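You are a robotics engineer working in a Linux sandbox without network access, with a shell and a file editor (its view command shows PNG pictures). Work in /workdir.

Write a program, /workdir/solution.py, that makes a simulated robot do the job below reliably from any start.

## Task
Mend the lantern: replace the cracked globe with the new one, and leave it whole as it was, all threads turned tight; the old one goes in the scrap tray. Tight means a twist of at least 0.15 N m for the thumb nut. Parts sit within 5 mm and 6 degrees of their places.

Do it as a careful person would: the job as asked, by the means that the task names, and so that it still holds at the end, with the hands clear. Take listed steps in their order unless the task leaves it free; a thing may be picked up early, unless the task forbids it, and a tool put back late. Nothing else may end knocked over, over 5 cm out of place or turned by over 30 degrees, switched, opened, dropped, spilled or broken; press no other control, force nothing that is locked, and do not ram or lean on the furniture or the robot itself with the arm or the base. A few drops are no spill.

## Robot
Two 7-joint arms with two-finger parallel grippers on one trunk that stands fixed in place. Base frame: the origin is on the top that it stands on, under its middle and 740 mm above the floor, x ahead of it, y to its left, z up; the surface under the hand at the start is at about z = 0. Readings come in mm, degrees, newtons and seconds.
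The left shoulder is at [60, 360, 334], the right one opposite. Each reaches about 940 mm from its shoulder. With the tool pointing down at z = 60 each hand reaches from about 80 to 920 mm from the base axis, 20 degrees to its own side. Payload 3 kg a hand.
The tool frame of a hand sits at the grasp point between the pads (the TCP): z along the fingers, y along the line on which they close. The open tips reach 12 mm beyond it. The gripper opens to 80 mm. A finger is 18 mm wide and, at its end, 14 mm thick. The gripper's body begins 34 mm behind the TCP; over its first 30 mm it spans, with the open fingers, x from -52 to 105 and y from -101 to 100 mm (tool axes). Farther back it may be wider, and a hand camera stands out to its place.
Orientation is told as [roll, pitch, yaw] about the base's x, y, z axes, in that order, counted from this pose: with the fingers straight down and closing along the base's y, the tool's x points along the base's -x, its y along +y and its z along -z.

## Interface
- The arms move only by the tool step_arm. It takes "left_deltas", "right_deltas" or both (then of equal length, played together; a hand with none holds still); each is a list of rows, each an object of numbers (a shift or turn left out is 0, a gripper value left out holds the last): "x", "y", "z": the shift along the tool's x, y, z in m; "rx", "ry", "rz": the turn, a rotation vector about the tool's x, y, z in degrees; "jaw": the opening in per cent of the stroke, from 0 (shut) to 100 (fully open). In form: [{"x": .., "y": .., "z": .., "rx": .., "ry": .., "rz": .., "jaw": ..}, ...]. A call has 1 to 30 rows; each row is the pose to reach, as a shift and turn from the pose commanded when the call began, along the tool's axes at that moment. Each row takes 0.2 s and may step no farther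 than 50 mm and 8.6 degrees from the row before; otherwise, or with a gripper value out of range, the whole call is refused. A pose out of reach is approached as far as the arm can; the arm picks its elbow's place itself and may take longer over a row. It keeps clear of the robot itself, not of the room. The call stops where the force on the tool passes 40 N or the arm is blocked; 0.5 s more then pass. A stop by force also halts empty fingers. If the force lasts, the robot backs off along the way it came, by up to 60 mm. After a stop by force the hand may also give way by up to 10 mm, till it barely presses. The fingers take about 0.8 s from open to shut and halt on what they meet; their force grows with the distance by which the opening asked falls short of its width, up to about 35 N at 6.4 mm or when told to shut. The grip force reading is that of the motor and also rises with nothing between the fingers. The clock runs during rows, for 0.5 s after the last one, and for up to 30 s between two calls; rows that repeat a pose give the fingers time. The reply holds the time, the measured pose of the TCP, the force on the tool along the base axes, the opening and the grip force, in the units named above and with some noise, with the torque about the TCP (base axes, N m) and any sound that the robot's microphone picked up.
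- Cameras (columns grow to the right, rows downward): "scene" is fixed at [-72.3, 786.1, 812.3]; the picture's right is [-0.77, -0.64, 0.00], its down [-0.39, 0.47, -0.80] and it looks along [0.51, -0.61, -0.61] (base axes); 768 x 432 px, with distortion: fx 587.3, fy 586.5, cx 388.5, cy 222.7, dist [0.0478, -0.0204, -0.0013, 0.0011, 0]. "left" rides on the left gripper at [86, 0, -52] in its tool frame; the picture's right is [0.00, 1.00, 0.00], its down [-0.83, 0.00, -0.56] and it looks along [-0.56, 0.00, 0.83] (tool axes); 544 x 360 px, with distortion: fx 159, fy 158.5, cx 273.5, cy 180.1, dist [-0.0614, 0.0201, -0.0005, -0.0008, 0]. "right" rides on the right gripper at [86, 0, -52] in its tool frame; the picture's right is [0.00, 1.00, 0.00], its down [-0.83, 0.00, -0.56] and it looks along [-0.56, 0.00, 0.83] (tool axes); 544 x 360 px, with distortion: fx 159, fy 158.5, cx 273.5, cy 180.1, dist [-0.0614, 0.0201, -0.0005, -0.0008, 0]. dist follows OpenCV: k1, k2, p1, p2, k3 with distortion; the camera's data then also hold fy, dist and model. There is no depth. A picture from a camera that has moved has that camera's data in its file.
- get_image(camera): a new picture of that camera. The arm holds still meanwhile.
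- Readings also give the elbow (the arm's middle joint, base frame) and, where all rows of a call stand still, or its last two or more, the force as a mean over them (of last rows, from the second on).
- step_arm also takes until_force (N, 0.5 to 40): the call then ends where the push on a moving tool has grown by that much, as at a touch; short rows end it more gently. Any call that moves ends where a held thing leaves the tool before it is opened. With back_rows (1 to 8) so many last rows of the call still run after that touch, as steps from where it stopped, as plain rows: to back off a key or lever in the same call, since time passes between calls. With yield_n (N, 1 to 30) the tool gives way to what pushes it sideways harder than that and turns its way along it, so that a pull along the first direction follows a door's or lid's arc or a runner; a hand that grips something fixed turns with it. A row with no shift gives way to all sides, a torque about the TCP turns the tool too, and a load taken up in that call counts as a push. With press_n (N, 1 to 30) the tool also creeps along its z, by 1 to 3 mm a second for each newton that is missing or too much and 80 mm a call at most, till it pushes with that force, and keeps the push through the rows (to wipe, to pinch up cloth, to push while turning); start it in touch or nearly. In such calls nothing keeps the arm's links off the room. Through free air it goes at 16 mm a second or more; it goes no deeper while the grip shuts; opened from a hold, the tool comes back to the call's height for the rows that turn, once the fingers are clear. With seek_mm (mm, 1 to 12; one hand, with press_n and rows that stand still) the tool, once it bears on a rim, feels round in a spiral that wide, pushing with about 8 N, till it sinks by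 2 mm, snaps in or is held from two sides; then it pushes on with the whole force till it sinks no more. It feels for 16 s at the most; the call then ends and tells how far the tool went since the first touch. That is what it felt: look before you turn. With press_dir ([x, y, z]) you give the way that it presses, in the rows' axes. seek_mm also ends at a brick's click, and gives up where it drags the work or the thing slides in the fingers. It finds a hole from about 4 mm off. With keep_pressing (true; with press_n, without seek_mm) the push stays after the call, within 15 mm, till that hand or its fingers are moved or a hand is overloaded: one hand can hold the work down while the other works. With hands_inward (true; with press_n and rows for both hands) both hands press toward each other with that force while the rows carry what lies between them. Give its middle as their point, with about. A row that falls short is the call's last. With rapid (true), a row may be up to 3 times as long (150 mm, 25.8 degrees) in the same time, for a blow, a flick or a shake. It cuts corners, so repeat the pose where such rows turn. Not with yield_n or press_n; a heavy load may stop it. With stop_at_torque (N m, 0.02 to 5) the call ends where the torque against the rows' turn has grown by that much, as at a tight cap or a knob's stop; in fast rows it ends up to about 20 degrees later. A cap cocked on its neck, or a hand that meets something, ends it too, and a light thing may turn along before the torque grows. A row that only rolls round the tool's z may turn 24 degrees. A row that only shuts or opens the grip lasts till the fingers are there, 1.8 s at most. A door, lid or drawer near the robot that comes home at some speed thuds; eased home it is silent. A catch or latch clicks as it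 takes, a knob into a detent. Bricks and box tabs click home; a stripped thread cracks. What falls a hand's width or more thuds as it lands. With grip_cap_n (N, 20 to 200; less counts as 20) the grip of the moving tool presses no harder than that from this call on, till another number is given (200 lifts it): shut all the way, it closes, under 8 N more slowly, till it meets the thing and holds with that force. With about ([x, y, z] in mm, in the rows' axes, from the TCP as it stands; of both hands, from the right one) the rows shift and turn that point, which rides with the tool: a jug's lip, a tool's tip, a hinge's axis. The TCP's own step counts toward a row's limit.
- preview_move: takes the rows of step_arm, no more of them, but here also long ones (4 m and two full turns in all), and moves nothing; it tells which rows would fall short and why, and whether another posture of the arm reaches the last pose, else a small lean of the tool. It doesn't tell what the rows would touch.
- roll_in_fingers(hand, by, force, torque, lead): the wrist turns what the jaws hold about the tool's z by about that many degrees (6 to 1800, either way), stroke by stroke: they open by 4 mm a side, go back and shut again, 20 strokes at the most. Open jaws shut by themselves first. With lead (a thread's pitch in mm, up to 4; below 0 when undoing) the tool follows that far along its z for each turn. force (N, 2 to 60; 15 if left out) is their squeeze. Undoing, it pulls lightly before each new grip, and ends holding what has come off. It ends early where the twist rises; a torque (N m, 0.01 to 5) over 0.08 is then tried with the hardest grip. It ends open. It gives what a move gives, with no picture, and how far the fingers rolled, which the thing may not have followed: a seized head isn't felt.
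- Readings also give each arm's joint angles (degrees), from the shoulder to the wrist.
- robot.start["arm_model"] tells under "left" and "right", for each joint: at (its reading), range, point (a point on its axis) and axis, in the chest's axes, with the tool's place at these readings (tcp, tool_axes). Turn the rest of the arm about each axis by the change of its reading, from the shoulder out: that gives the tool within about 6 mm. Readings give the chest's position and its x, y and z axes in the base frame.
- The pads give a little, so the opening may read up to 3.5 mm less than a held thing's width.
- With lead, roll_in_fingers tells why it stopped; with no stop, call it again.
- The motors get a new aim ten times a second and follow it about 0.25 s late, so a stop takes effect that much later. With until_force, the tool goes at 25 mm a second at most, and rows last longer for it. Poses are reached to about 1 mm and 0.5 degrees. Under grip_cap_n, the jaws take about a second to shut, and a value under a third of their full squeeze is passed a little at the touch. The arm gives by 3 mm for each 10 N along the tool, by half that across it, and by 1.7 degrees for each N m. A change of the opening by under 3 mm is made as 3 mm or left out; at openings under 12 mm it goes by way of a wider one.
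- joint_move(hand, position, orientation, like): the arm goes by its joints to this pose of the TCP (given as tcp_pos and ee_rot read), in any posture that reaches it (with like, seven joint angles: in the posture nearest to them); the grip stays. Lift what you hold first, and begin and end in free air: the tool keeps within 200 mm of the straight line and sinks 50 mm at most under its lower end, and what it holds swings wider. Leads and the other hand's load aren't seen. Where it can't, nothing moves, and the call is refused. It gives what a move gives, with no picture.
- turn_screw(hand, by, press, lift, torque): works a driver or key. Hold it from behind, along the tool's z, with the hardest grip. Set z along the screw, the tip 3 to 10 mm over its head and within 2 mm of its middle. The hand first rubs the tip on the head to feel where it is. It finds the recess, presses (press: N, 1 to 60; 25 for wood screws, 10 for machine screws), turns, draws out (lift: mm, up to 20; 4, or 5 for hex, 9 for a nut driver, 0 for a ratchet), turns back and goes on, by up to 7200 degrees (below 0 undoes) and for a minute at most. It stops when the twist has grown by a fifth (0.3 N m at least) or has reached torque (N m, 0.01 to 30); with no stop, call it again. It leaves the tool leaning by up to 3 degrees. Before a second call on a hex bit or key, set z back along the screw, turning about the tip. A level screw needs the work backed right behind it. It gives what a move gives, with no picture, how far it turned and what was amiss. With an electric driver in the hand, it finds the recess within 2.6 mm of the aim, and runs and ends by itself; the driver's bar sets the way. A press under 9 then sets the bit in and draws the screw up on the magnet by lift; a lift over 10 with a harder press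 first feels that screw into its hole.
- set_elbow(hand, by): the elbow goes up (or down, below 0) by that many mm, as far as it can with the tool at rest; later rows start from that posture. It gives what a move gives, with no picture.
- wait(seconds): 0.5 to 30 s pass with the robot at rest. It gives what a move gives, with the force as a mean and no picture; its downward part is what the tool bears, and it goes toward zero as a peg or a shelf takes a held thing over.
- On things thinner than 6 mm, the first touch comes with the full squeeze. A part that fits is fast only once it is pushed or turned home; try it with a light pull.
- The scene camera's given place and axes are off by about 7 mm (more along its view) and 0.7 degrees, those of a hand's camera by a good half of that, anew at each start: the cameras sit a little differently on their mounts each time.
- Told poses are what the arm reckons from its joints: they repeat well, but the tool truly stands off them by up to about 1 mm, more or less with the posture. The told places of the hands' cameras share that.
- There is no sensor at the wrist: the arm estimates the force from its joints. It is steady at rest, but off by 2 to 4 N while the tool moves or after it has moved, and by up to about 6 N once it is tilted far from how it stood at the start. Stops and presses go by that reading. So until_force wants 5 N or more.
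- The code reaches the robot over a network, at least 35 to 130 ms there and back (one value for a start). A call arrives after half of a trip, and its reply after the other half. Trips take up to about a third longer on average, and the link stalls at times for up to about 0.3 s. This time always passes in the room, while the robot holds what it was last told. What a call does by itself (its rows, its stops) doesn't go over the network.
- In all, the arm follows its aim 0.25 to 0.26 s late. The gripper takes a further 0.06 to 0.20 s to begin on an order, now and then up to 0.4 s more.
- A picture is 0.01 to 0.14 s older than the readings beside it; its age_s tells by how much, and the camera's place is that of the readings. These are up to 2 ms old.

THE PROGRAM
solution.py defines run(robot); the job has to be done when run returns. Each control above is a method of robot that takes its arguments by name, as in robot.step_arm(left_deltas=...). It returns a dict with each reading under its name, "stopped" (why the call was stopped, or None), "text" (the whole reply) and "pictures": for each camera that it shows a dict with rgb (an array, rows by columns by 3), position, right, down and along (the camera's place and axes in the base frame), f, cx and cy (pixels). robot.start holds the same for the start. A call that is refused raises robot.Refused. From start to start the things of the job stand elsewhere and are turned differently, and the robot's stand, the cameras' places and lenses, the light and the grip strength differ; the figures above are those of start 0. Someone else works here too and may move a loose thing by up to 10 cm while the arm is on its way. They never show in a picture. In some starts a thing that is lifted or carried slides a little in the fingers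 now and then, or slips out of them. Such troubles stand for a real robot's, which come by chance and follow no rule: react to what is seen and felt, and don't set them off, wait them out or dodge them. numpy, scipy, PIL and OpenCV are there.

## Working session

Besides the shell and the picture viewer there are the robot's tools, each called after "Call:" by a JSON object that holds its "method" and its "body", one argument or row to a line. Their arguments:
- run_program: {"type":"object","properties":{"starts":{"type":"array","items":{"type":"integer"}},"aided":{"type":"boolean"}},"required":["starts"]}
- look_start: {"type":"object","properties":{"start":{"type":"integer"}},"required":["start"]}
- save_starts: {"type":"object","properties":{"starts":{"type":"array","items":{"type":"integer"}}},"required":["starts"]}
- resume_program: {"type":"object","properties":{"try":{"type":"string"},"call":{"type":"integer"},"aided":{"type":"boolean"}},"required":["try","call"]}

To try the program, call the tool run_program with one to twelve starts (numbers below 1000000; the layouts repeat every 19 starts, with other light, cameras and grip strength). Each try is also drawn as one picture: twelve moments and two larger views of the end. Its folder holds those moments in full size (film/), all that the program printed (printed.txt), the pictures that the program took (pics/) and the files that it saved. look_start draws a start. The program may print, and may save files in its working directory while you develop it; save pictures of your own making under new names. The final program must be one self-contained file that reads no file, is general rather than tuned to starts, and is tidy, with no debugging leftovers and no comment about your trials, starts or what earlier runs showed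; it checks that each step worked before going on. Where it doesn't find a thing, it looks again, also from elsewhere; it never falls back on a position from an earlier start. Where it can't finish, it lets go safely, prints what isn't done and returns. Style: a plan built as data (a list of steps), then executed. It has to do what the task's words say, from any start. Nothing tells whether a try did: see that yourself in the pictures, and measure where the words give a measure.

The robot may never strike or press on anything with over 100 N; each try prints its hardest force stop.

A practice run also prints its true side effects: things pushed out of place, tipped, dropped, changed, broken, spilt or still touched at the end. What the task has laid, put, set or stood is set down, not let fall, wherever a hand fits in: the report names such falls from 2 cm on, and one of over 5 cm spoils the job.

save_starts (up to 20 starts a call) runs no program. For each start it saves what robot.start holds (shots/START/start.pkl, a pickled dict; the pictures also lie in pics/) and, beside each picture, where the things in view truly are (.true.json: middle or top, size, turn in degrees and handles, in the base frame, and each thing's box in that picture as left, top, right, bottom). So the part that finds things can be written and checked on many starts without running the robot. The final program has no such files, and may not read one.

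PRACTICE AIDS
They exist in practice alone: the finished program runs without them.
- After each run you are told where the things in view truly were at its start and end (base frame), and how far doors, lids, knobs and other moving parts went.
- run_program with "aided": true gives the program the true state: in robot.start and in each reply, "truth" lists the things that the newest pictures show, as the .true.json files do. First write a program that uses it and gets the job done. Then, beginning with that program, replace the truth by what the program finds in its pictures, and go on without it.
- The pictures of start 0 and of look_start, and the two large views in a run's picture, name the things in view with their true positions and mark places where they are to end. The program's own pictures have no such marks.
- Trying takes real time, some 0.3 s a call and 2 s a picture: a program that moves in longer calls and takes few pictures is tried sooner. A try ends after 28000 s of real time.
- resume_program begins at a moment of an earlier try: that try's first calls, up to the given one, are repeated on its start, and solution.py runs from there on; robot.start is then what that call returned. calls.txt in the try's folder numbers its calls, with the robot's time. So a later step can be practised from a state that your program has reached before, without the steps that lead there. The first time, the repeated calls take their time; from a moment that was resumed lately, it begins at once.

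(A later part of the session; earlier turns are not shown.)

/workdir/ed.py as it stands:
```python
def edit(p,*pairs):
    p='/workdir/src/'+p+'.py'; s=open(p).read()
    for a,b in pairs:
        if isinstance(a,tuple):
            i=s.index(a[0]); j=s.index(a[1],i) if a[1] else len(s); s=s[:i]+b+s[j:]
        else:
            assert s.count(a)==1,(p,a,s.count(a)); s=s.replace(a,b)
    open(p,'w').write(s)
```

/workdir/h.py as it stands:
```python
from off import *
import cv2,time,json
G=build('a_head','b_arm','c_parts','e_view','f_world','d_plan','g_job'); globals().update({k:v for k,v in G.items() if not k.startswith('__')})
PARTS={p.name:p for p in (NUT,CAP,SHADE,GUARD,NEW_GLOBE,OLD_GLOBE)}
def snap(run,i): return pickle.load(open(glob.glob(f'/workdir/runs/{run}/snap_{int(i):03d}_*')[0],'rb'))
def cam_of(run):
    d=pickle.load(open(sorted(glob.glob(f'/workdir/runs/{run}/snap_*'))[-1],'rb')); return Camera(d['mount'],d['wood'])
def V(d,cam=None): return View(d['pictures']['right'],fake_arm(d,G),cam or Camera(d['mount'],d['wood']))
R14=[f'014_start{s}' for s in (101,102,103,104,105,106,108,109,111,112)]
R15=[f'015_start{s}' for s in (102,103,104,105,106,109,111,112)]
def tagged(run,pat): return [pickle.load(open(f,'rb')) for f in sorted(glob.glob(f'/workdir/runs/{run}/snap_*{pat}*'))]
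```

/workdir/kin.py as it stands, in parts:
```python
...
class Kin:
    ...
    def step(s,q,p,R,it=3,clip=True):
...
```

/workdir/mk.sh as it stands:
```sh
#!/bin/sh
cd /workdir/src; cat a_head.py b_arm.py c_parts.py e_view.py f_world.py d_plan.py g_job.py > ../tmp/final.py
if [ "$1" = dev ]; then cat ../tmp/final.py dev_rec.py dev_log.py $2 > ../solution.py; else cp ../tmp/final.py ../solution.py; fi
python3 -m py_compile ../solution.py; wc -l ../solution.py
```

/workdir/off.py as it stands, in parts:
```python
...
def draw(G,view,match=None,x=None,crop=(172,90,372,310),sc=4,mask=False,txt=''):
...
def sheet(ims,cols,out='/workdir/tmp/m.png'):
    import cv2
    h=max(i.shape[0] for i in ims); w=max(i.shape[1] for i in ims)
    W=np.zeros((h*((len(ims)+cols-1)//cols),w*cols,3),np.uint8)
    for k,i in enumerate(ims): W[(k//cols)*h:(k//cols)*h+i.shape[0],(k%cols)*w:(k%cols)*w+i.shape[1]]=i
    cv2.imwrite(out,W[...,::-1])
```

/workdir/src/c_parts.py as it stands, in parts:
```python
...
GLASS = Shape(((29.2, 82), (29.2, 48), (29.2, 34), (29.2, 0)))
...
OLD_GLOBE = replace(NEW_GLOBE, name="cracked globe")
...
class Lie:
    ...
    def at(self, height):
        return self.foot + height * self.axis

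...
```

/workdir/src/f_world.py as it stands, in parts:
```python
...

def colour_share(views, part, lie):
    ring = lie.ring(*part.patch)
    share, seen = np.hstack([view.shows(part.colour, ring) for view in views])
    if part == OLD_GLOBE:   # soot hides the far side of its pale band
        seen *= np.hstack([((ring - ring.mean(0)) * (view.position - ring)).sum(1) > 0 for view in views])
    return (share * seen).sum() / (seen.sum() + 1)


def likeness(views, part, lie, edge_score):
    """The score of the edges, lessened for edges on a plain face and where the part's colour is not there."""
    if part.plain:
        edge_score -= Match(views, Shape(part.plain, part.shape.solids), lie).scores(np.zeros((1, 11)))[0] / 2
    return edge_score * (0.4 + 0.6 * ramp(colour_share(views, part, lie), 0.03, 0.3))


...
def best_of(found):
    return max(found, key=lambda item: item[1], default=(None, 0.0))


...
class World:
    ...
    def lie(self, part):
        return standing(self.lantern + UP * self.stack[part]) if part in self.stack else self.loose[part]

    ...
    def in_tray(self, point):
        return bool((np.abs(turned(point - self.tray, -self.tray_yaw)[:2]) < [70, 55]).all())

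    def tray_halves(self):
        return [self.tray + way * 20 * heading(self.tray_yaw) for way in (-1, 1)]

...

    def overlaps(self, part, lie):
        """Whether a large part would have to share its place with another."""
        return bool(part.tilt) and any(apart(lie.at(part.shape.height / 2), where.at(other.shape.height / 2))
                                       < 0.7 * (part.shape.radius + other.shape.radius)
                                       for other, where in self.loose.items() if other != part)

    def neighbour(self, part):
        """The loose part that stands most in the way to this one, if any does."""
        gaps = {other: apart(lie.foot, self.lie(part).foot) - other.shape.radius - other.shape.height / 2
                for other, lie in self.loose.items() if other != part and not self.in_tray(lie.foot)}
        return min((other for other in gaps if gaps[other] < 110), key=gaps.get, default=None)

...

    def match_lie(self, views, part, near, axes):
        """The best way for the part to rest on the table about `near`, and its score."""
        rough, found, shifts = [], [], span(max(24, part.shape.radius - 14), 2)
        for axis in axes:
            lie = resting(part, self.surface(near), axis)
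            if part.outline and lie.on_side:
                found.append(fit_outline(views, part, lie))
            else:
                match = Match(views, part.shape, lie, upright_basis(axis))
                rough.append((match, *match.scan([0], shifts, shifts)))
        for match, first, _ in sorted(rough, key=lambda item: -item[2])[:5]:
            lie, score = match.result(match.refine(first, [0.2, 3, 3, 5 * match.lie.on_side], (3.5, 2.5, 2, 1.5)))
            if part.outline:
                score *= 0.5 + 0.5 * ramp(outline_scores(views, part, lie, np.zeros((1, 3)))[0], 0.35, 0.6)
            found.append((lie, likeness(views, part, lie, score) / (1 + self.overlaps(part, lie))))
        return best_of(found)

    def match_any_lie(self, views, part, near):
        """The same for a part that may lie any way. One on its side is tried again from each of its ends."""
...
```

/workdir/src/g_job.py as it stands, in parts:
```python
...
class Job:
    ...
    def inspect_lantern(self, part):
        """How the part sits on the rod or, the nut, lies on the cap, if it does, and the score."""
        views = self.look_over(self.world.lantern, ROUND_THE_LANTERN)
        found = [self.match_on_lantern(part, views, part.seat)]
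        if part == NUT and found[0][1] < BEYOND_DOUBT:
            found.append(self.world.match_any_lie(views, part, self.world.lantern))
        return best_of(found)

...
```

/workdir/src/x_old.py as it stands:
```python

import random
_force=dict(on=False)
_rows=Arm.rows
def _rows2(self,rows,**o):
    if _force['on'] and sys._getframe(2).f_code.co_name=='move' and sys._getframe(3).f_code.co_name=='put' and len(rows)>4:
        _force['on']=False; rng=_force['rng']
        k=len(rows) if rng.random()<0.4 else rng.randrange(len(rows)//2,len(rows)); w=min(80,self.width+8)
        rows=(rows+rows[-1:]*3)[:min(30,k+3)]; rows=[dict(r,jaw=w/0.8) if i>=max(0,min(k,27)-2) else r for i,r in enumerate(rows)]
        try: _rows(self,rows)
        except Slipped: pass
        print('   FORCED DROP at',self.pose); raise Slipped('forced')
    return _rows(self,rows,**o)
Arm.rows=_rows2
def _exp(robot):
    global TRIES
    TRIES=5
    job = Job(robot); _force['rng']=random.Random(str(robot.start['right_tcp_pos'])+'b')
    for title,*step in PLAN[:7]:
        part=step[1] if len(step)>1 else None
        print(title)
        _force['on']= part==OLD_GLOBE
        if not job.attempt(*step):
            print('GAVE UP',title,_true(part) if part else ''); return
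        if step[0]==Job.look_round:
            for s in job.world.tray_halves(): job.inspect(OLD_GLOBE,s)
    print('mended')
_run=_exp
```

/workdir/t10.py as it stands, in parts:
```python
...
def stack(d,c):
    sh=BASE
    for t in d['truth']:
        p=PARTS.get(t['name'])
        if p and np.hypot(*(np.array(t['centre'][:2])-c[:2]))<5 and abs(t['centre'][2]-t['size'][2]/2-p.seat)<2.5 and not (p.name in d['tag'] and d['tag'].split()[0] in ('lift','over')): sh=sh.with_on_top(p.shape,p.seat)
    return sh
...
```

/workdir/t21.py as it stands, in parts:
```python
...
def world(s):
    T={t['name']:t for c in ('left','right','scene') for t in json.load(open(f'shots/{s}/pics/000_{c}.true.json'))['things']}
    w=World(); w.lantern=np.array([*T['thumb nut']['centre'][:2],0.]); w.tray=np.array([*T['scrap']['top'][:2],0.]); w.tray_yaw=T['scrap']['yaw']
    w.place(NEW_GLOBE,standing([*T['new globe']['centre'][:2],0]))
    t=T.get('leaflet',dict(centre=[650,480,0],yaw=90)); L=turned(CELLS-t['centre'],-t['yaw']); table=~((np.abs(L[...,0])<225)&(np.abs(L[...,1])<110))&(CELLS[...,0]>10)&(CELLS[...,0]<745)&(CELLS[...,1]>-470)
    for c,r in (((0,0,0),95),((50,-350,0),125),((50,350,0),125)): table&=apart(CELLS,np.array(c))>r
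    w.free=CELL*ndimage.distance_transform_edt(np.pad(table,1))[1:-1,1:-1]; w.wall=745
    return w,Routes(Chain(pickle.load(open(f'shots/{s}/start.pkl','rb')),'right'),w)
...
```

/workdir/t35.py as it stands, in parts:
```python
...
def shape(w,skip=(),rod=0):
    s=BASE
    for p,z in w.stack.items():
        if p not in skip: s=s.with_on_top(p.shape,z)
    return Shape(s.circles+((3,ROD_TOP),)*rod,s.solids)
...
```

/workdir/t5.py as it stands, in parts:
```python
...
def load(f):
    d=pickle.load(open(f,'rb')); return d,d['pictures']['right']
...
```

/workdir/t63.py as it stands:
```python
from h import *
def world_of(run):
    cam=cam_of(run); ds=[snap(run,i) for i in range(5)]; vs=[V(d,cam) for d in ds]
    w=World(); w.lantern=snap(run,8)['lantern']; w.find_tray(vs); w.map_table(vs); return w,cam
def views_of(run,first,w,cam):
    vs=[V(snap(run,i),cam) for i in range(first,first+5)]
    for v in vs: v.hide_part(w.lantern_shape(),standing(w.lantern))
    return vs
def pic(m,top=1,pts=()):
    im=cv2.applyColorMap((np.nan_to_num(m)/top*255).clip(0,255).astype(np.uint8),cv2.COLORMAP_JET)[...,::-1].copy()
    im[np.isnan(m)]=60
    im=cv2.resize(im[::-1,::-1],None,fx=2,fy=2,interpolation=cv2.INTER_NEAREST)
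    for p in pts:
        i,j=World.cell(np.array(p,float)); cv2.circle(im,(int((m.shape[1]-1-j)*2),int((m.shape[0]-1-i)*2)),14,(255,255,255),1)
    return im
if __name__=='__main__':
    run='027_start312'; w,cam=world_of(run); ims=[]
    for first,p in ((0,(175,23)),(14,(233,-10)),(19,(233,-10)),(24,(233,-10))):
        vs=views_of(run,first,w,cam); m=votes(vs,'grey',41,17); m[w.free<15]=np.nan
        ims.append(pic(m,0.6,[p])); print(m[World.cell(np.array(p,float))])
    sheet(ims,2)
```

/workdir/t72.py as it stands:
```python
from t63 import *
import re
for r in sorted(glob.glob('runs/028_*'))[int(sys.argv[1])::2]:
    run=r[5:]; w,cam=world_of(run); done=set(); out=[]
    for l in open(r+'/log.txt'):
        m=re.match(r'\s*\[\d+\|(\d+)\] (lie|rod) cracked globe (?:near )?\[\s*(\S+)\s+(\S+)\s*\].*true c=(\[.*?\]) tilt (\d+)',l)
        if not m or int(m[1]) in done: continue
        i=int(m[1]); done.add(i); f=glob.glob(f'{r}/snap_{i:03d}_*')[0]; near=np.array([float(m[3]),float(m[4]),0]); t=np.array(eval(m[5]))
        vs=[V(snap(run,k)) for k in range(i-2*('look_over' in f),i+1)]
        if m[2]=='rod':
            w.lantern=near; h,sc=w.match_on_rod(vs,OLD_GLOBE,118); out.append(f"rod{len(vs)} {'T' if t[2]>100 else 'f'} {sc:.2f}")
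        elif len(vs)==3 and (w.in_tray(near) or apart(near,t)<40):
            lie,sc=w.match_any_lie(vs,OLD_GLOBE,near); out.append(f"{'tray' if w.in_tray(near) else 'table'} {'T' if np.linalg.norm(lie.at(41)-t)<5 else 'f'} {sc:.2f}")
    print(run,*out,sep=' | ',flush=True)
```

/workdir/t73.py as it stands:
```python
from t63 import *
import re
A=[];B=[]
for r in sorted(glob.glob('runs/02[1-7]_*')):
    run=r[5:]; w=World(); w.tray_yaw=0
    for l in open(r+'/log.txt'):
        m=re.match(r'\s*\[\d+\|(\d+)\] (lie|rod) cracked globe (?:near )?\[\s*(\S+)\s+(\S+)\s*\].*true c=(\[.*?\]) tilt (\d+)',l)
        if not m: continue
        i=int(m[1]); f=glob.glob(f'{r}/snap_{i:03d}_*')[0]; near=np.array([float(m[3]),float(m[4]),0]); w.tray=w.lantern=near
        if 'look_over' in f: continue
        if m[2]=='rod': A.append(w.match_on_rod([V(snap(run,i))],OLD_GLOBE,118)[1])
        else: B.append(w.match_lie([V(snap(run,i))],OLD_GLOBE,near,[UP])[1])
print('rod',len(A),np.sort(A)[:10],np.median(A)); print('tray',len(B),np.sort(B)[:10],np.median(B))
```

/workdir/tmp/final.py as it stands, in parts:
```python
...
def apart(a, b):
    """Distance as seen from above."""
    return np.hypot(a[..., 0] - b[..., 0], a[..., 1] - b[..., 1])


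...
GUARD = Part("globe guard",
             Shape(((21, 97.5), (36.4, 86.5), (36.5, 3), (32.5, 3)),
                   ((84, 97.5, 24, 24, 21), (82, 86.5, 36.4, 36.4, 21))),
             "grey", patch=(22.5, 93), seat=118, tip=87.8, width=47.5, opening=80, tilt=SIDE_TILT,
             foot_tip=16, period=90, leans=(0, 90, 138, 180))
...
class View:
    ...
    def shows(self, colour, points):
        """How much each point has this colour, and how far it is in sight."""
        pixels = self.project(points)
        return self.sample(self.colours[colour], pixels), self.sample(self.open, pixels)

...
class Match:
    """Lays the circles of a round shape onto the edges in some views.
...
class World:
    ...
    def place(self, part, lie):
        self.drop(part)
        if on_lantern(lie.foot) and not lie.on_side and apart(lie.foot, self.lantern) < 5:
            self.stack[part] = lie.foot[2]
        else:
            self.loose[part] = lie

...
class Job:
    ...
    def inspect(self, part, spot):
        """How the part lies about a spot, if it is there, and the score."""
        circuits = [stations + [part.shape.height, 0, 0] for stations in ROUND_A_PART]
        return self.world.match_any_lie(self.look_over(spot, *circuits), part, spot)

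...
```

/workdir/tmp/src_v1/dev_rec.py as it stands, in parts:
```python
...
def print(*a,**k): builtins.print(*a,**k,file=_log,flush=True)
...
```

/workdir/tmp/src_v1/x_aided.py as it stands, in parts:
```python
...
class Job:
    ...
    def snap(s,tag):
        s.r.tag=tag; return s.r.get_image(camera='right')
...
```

```bash
cd /workdir; python3 - <<'E'
from h import *
R=pickle.load(open('tmp/band.pkl','rb'))
print('edge share facing cosw pale n')
for r in sorted([r for r in R if r[0]=='cracked globe' and not r[1] and r[5]>0.3],key=lambda r:-r[5]): print(r[2:5],np.array(r[5:11]),r[11:])
print()
for r in sorted([r for r in R if r[0]=='cracked globe' and r[1]],key=lambda r:r[7])[:10]: print(r[2:5],np.array(r[5:11]),r[11:])
E
```

```text
edge share facing cosw pale n
(True, 0, False) [0.63 0.76 0.87 0.71 0.88 7.  ] ('016_start3', 226)
(False, 0, False) [0.62 0.85 0.88 0.73 0.88 7.  ] ('016_start3', 223)
(False, 0, True) [ 0.58  0.9   0.95  0.91  0.95 21.  ] ('016_start0', 241)
(False, 0, False) [0.5  0.9  0.9  0.85 0.9  9.  ] ('016_start0', 236)
(False, 0, True) [0.45 0.42 0.   0.   0.   0.  ] ('016_start3', 220)
(True, 90, True) [ 0.43  0.59  0.57  0.54  0.89 32.  ] ('028_start329', 55)
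(False, 90, True) [ 0.42  0.56  0.65  0.8   0.66 32.  ] ('028_start327', 76)
(True, 90, True) [ 0.42  0.62  0.68  0.65  0.88 32.  ] ('028_start329', 13)
(True, 90, True) [ 0.41  0.66  0.66  0.66  0.93 30.  ] ('028_start325', 13)
(False, 90, True) [ 0.4   0.74  0.5   0.34  0.5  31.  ] ('028_start327', 76)
(True, 90, True) [ 0.4   0.68  0.68  0.65  0.96 31.  ] ('028_start324', 55)
(False, 0, True) [ 0.4   0.73  0.67  0.73  0.66 20.  ] ('016_start0', 230)
(True, 90, True) [ 0.39  0.64  0.67  0.65  0.95 31.  ] ('028_start324', 13)
(True, 90, True) [ 0.38  0.    0.    0.    0.01 30.  ] ('028_start330', 52)
(True, 90, True) [ 0.37  0.    0.    0.    0.04 31.  ] ('028_start330', 13)
(True, 90, True) [ 0.37  0.08  0.21  0.25  0.58 30.  ] ('028_start330', 16)
(True, 90, True) [ 0.35  0.09  0.21  0.25  0.54 30.  ] ('028_start326', 16)
(True, 90, True) [ 0.35  0.    0.    0.    0.11 31.  ] ('028_start324', 13)
(True, 90, True) [ 0.35  0.07  0.16  0.23  0.48 30.  ] ('028_start327', 16)
(True, 90, True) [ 0.35  0.    0.    0.    0.03 32.  ] ('028_start329', 55)
(True, 90, True) [ 0.34  0.    0.    0.    0.01 31.  ] ('028_start329', 13)
(True, 90, True) [ 0.34  0.    0.    0.    0.   31.  ] ('028_start329', 13)
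(True, 90, True) [ 0.34  0.    0.    0.    0.03 30.  ] ('028_start325', 13)
(True, 90, True) [ 0.34  0.    0.    0.    0.1  30.  ] ('028_start329', 55)
(True, 90, True) [ 0.33  0.1   0.21  0.24  0.51 30.  ] ('028_start327', 61)
(False, 0, True) [ 0.33  0.72  0.66  0.7   0.64 25.  ] ('016_start0', 233)
(False, 0, True) [ 0.33  0.5   0.4   0.45  0.43 21.  ] ('027_start315', 106)
(True, 90, True) [ 0.33  0.42  0.37  0.39  0.48 29.  ] ('028_start324', 16)
(True, 90, True) [ 0.32  0.    0.    0.    0.   30.  ] ('028_start325', 13)
(True, 90, True) [ 0.32  0.    0.    0.    0.   31.  ] ('028_start324', 13)
(True, 90, True) [ 0.32  0.34  0.21  0.24  0.36 30.  ] ('028_start331', 16)
(True, 90, True) [ 0.31  0.32  0.17  0.19  0.23 29.  ] ('028_start330', 13)
(True, 90, True) [ 0.31  0.    0.    0.    0.14 30.  ] ('028_start324', 52)
(True, 90, True) [ 0.31  0.29  0.    0.    0.01 30.  ] ('028_start327', 16)
(False, 90, True) [ 0.31  0.76  0.72  0.68  0.72 30.  ] ('027_start315', 48)
(True, 90, True) [ 0.31  0.07  0.17  0.22  0.54 30.  ] ('028_start330', 52)
(True, 90, True) [ 0.31  0.3   0.    0.    0.02 30.  ] ('028_start327', 61)
(True, 90, True) [ 0.31  0.    0.    0.    0.03 30.  ] ('028_start330', 64)
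(True, 90, True) [ 0.3   0.09  0.21  0.27  0.43 30.  ] ('028_start327', 13)
(True, 90, True) [ 0.3   0.    0.    0.    0.02 30.  ] ('028_start330', 16)

(True, 0, False) [0.45 0.12 0.39 0.32 0.85 7.  ] ('027_start315', 40)
(True, 0, False) [0.44 0.22 0.68 0.59 0.88 7.  ] ('014_start111', 84)
(True, 0, False) [0.46 0.24 0.75 0.63 0.88 7.  ] ('027_start320', 40)
(True, 0, False) [0.5  0.28 0.75 0.64 0.88 7.  ] ('024_start303', 40)
(True, 0, False) [0.43 0.24 0.76 0.64 0.88 7.  ] ('014_start101', 40)
(True, 0, False) [0.44 0.28 0.76 0.65 0.88 7.  ] ('023_start211', 76)
(True, 0, False) [0.48 0.28 0.77 0.66 0.88 7.  ] ('016_start5', 88)
(True, 0, False) [0.46 0.28 0.77 0.64 0.88 7.  ] ('024_start304', 80)
(True, 0, False) [0.47 0.33 0.78 0.66 0.88 7.  ] ('014_start108', 40)
(True, 0, False) [0.49 0.26 0.79 0.67 0.88 7.  ] ('027_start322', 40)
```

```bash
cd /workdir; python3 - <<'E'
from ed import edit
edit('f_world',
 (("def colour_share(","def likeness("),'''def colour_share(views, part, lie):
    """How much of its coloured ring is seen. The sooty globe's pale band has to show in each view, on the near side."""
    ring = lie.ring(*part.patch)
    share, seen = np.stack([view.shows(part.colour, ring) for view in views], 1)
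    if part == OLD_GLOBE:
        seen *= [((ring - ring.mean(0)) * (view.position - ring)).sum(1) > 0 for view in views]
        return (((share * seen).sum(1) + 0.4) / (seen.sum(1) + 1)).min()
    return (share * seen).sum() / (seen.sum() + 1)


'''))
E
sed -i 's/w.tray=w.lantern=near/w.tray=w.lantern=near; w.stack={}/' t73.py
(python3 t72.py 0 & python3 t72.py 1; wait); python3 t73.py
```

```text
028_start325 | tray f 0.41 | tray f 0.11 | rod1 T 0.45 | rod1 T 0.43 | tray T 0.43
028_start324 | tray f 0.39 | tray f 0.13 | rod1 T 0.41 | rod1 T 0.41 | tray f 0.14 | tray f 0.40 | rod3 f 0.30 | table T 0.45 | table T 0.40 | rod3 f 0.30 | rod1 f 0.20 | rod3 f 0.29 | table T 0.44
028_start327 | tray f 0.12 | tray f 0.14 | rod1 T 0.39 | rod1 T 0.41 | tray f 0.14 | tray f 0.12 | rod3 f 0.27 | table T 0.39
028_start326 | tray f 0.12 | tray f 0.14 | rod1 T 0.49 | rod1 T 0.47 | tray T 0.45
028_start329 | tray f 0.42 | tray f 0.12 | rod1 T 0.47 | rod1 T 0.44 | tray f 0.12 | tray f 0.42
028_start328 | tray f 0.11 | tray f 0.12 | rod1 T 0.47 | rod1 T 0.44 | tray T 0.47
028_start331 | tray f 0.12 | tray f 0.13 | rod1 T 0.43 | rod1 T 0.41 | tray T 0.47
028_start330 | tray f 0.15 | tray f 0.17 | rod1 T 0.46 | rod1 T 0.42 | tray f 0.17 | rod3 f 0.26 | tray f 0.13
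rod 60 [0.36 0.4  0.4  0.4  0.41 0.41 0.41 0.42 0.42 0.42] 0.46657842
tray 31 [0.08 0.43 0.43 0.43 0.44 0.44 0.45 0.45 0.45 0.45] 0.466608
```

```bash
cd /workdir; cat > t74.py <<'E'
from t63 import *
ims=[]
for run,i in (('028_start325',13),('028_start329',55),('028_start324',55)):
    w,cam=world_of(run); vs=[V(snap(run,k)) for k in range(i-2,i+1)]
    lie,sc=best_of([w.match_any_lie(vs,OLD_GLOBE,s) for s in w.tray_halves()]); ring=lie.ring(29.2,41)
    for v in vs:
        g,s=v.shows('grey',ring); f=((ring - ring.mean(0)) * (v.position - ring)).sum(1) > 0; print(run,sc,g[f].round(1))
        m=Match([v],GLASS,lie); a=draw(G,v,m,np.zeros(11),crop=(190,70,350,230),sc=2.5)
        b=cv2.resize((v.colours['grey'][70:230,190:350]*255).astype(np.uint8),None,fx=1.25,fy=1.25); a[:200,:200]=b[...,None]*0+a[:200,:200] ; ims.append(a)
sheet(ims,3)
E
python3 t74.py
```

```text
028_start325 0.4107844 [1.  0.9 1.  1.  1.  0.8 0.  1.  0.6 0.3 0.1]
028_start325 0.4107844 [0.8 1.  0.1 1.  0.3 1.  0.  1.  1.  0.9 0.8]
028_start325 0.4107844 [0.2 1.  0.  1.  0.5 0.8 0.3 1.  0.3 0.8 1. ]
028_start329 0.43288633 [0.3 1.  0.1 1.  0.  1.  0.  1.  1.  0.5 0.3]
028_start329 0.43288633 [0.4 0.1 1.  1.  0.  0.7 0.  0.1 0.5 1.  0.9]
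028_start329 0.43288633 [0.6 0.4 1.  0.6 0.  0.2 0.4 0.3 0.  0.2 0.7]
028_start324 0.40388855 [0.5 0.7 0.9 0.8 0.6 1.  1.  1.  1.  1.  1. ]
028_start324 0.40388855 [0.7 0.8 1.  0.8 0.1 1.  0.1 1.  0.7 1.  0.7]
028_start324 0.40388855 [1.  0.9 0.2 0.6 0.3 0.2 0.  1.  0.4 0.7 0.3]
```

View /workdir/tmp/m.png

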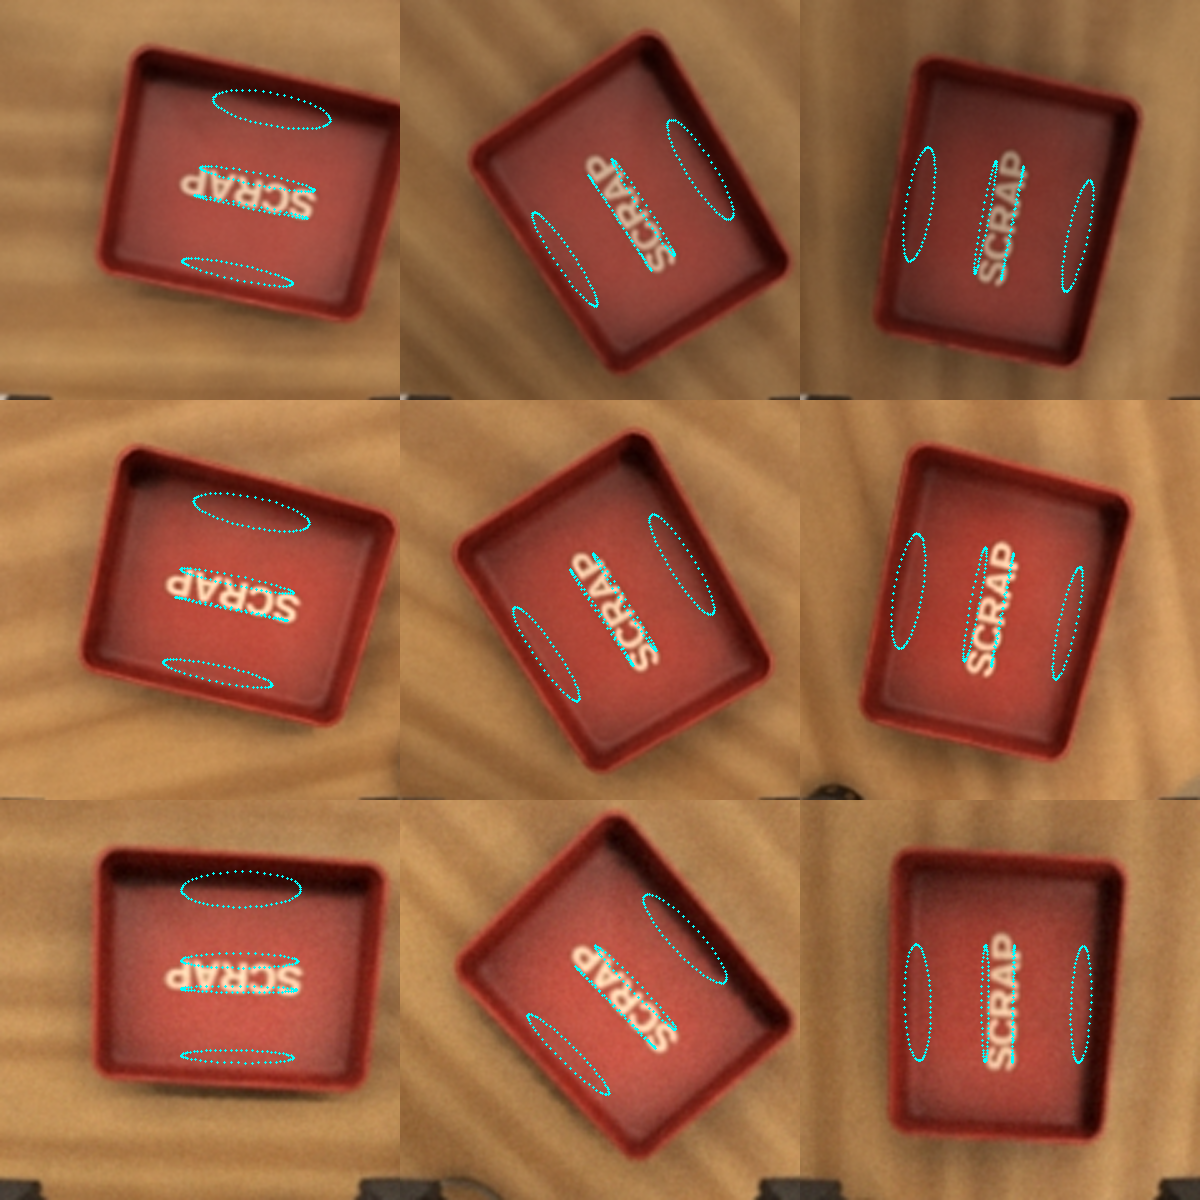

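```bash
cd /workdir; python3 - <<'E'
from ed import edit
edit('f_world',
 (("def colour_share(","def likeness("),'''def colour_share(views, part, lie):
    ring = lie.ring(*part.patch)
    share, seen = np.stack([view.shows(part.colour, ring) for view in views], 1)
    if part == OLD_GLOBE:   # soot hides the far side of its pale band, and from straight above all of it
        seen *= [((ring - ring.mean(0)) * (view.position - ring)).sum(1) > 0 for view in views]
        return ((share * seen).sum() + 0.4) / (seen.sum() + 1)
    return (share * seen).sum() / (seen.sum() + 1)


'''),
 (("    def overlaps(","    def neighbour("),''),
 ("    def match_lie(self","""    def doubtful(self, views, part, lie):
        \"\"\"Whether a large part would share its place with another, or the word in the tray passes for its band.\"\"\"
        middle = lie.at(part.shape.height / 2)
        if part.shape is GLASS and lie.on_side and self.in_tray(middle) and colour_share(views, part, lie) < 0.8:
            return True
        return any(apart(middle, where.at(other.shape.height / 2)) < 0.7 * (part.shape.radius + other.shape.radius)
                   for other, where in self.loose.items() if part.tilt and other != part)

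    def match_lie(self"""),
 ("self.overlaps(part, lie)","self.doubtful(views, part, lie)"))
E
(python3 t72.py 0 & python3 t72.py 1; wait); sed -i 's/else: B.append(\(.*\))$/else: B.append(\1); B[-1]<0.3 and print(run,i)/' t73.py; python3 t73.py
```

```text
028_start325 | tray f 0.20 | tray f 0.13 | rod1 T 0.45 | rod1 T 0.43 | tray T 0.43
028_start324 | tray f 0.19 | tray f 0.17 | rod1 T 0.41 | rod1 T 0.41 | tray f 0.18 | tray f 0.20 | rod3 f 0.30 | table T 0.45 | table T 0.40 | rod3 f 0.30 | rod1 f 0.20 | rod3 f 0.29 | table T 0.44
028_start327 | tray f 0.13 | tray f 0.18 | rod1 T 0.39 | rod1 T 0.41 | tray f 0.15 | tray f 0.14 | rod3 f 0.27 | table T 0.39
028_start326 | tray f 0.10 | tray f 0.16 | rod1 T 0.49 | rod1 T 0.47 | tray T 0.45
028_start329 | tray f 0.21 | tray f 0.15 | rod1 T 0.47 | rod1 T 0.44 | tray f 0.14 | tray f 0.21
028_start328 | tray f 0.12 | tray f 0.13 | rod1 T 0.47 | rod1 T 0.44 | tray T 0.47
028_start331 | tray f 0.13 | tray f 0.13 | rod1 T 0.43 | rod1 T 0.41 | tray T 0.47
028_start330 | tray f 0.12 | tray f 0.18 | rod1 T 0.46 | rod1 T 0.42 | tray f 0.14 | rod3 f 0.26 | tray f 0.11
027_start315 69
rod 60 [0.36 0.4  0.4  0.4  0.41 0.41 0.41 0.42 0.42 0.42] 0.46657842
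tray 31 [0.08 0.43 0.43 0.43 0.44 0.44 0.45 0.45 0.45 0.45] 0.466608
```

```bash
cd /workdir; python3 - <<'E'
from ed import edit
edit('x_old',("rng.random()<0.4","rng.random()<0.1"),
("""        if step[0]==Job.look_round:
            for s in job.world.tray_halves(): job.inspect(OLD_GLOBE,s)
""","""        if part==GUARD:
            print('PROBE'); job.world.place(OLD_GLOBE,job.inspect_lantern(OLD_GLOBE)[0])
"""))
E
./mk.sh dev x_old.py; awk 'length>120' tmp/final.py
```

```text
1720 ../solution.py
```

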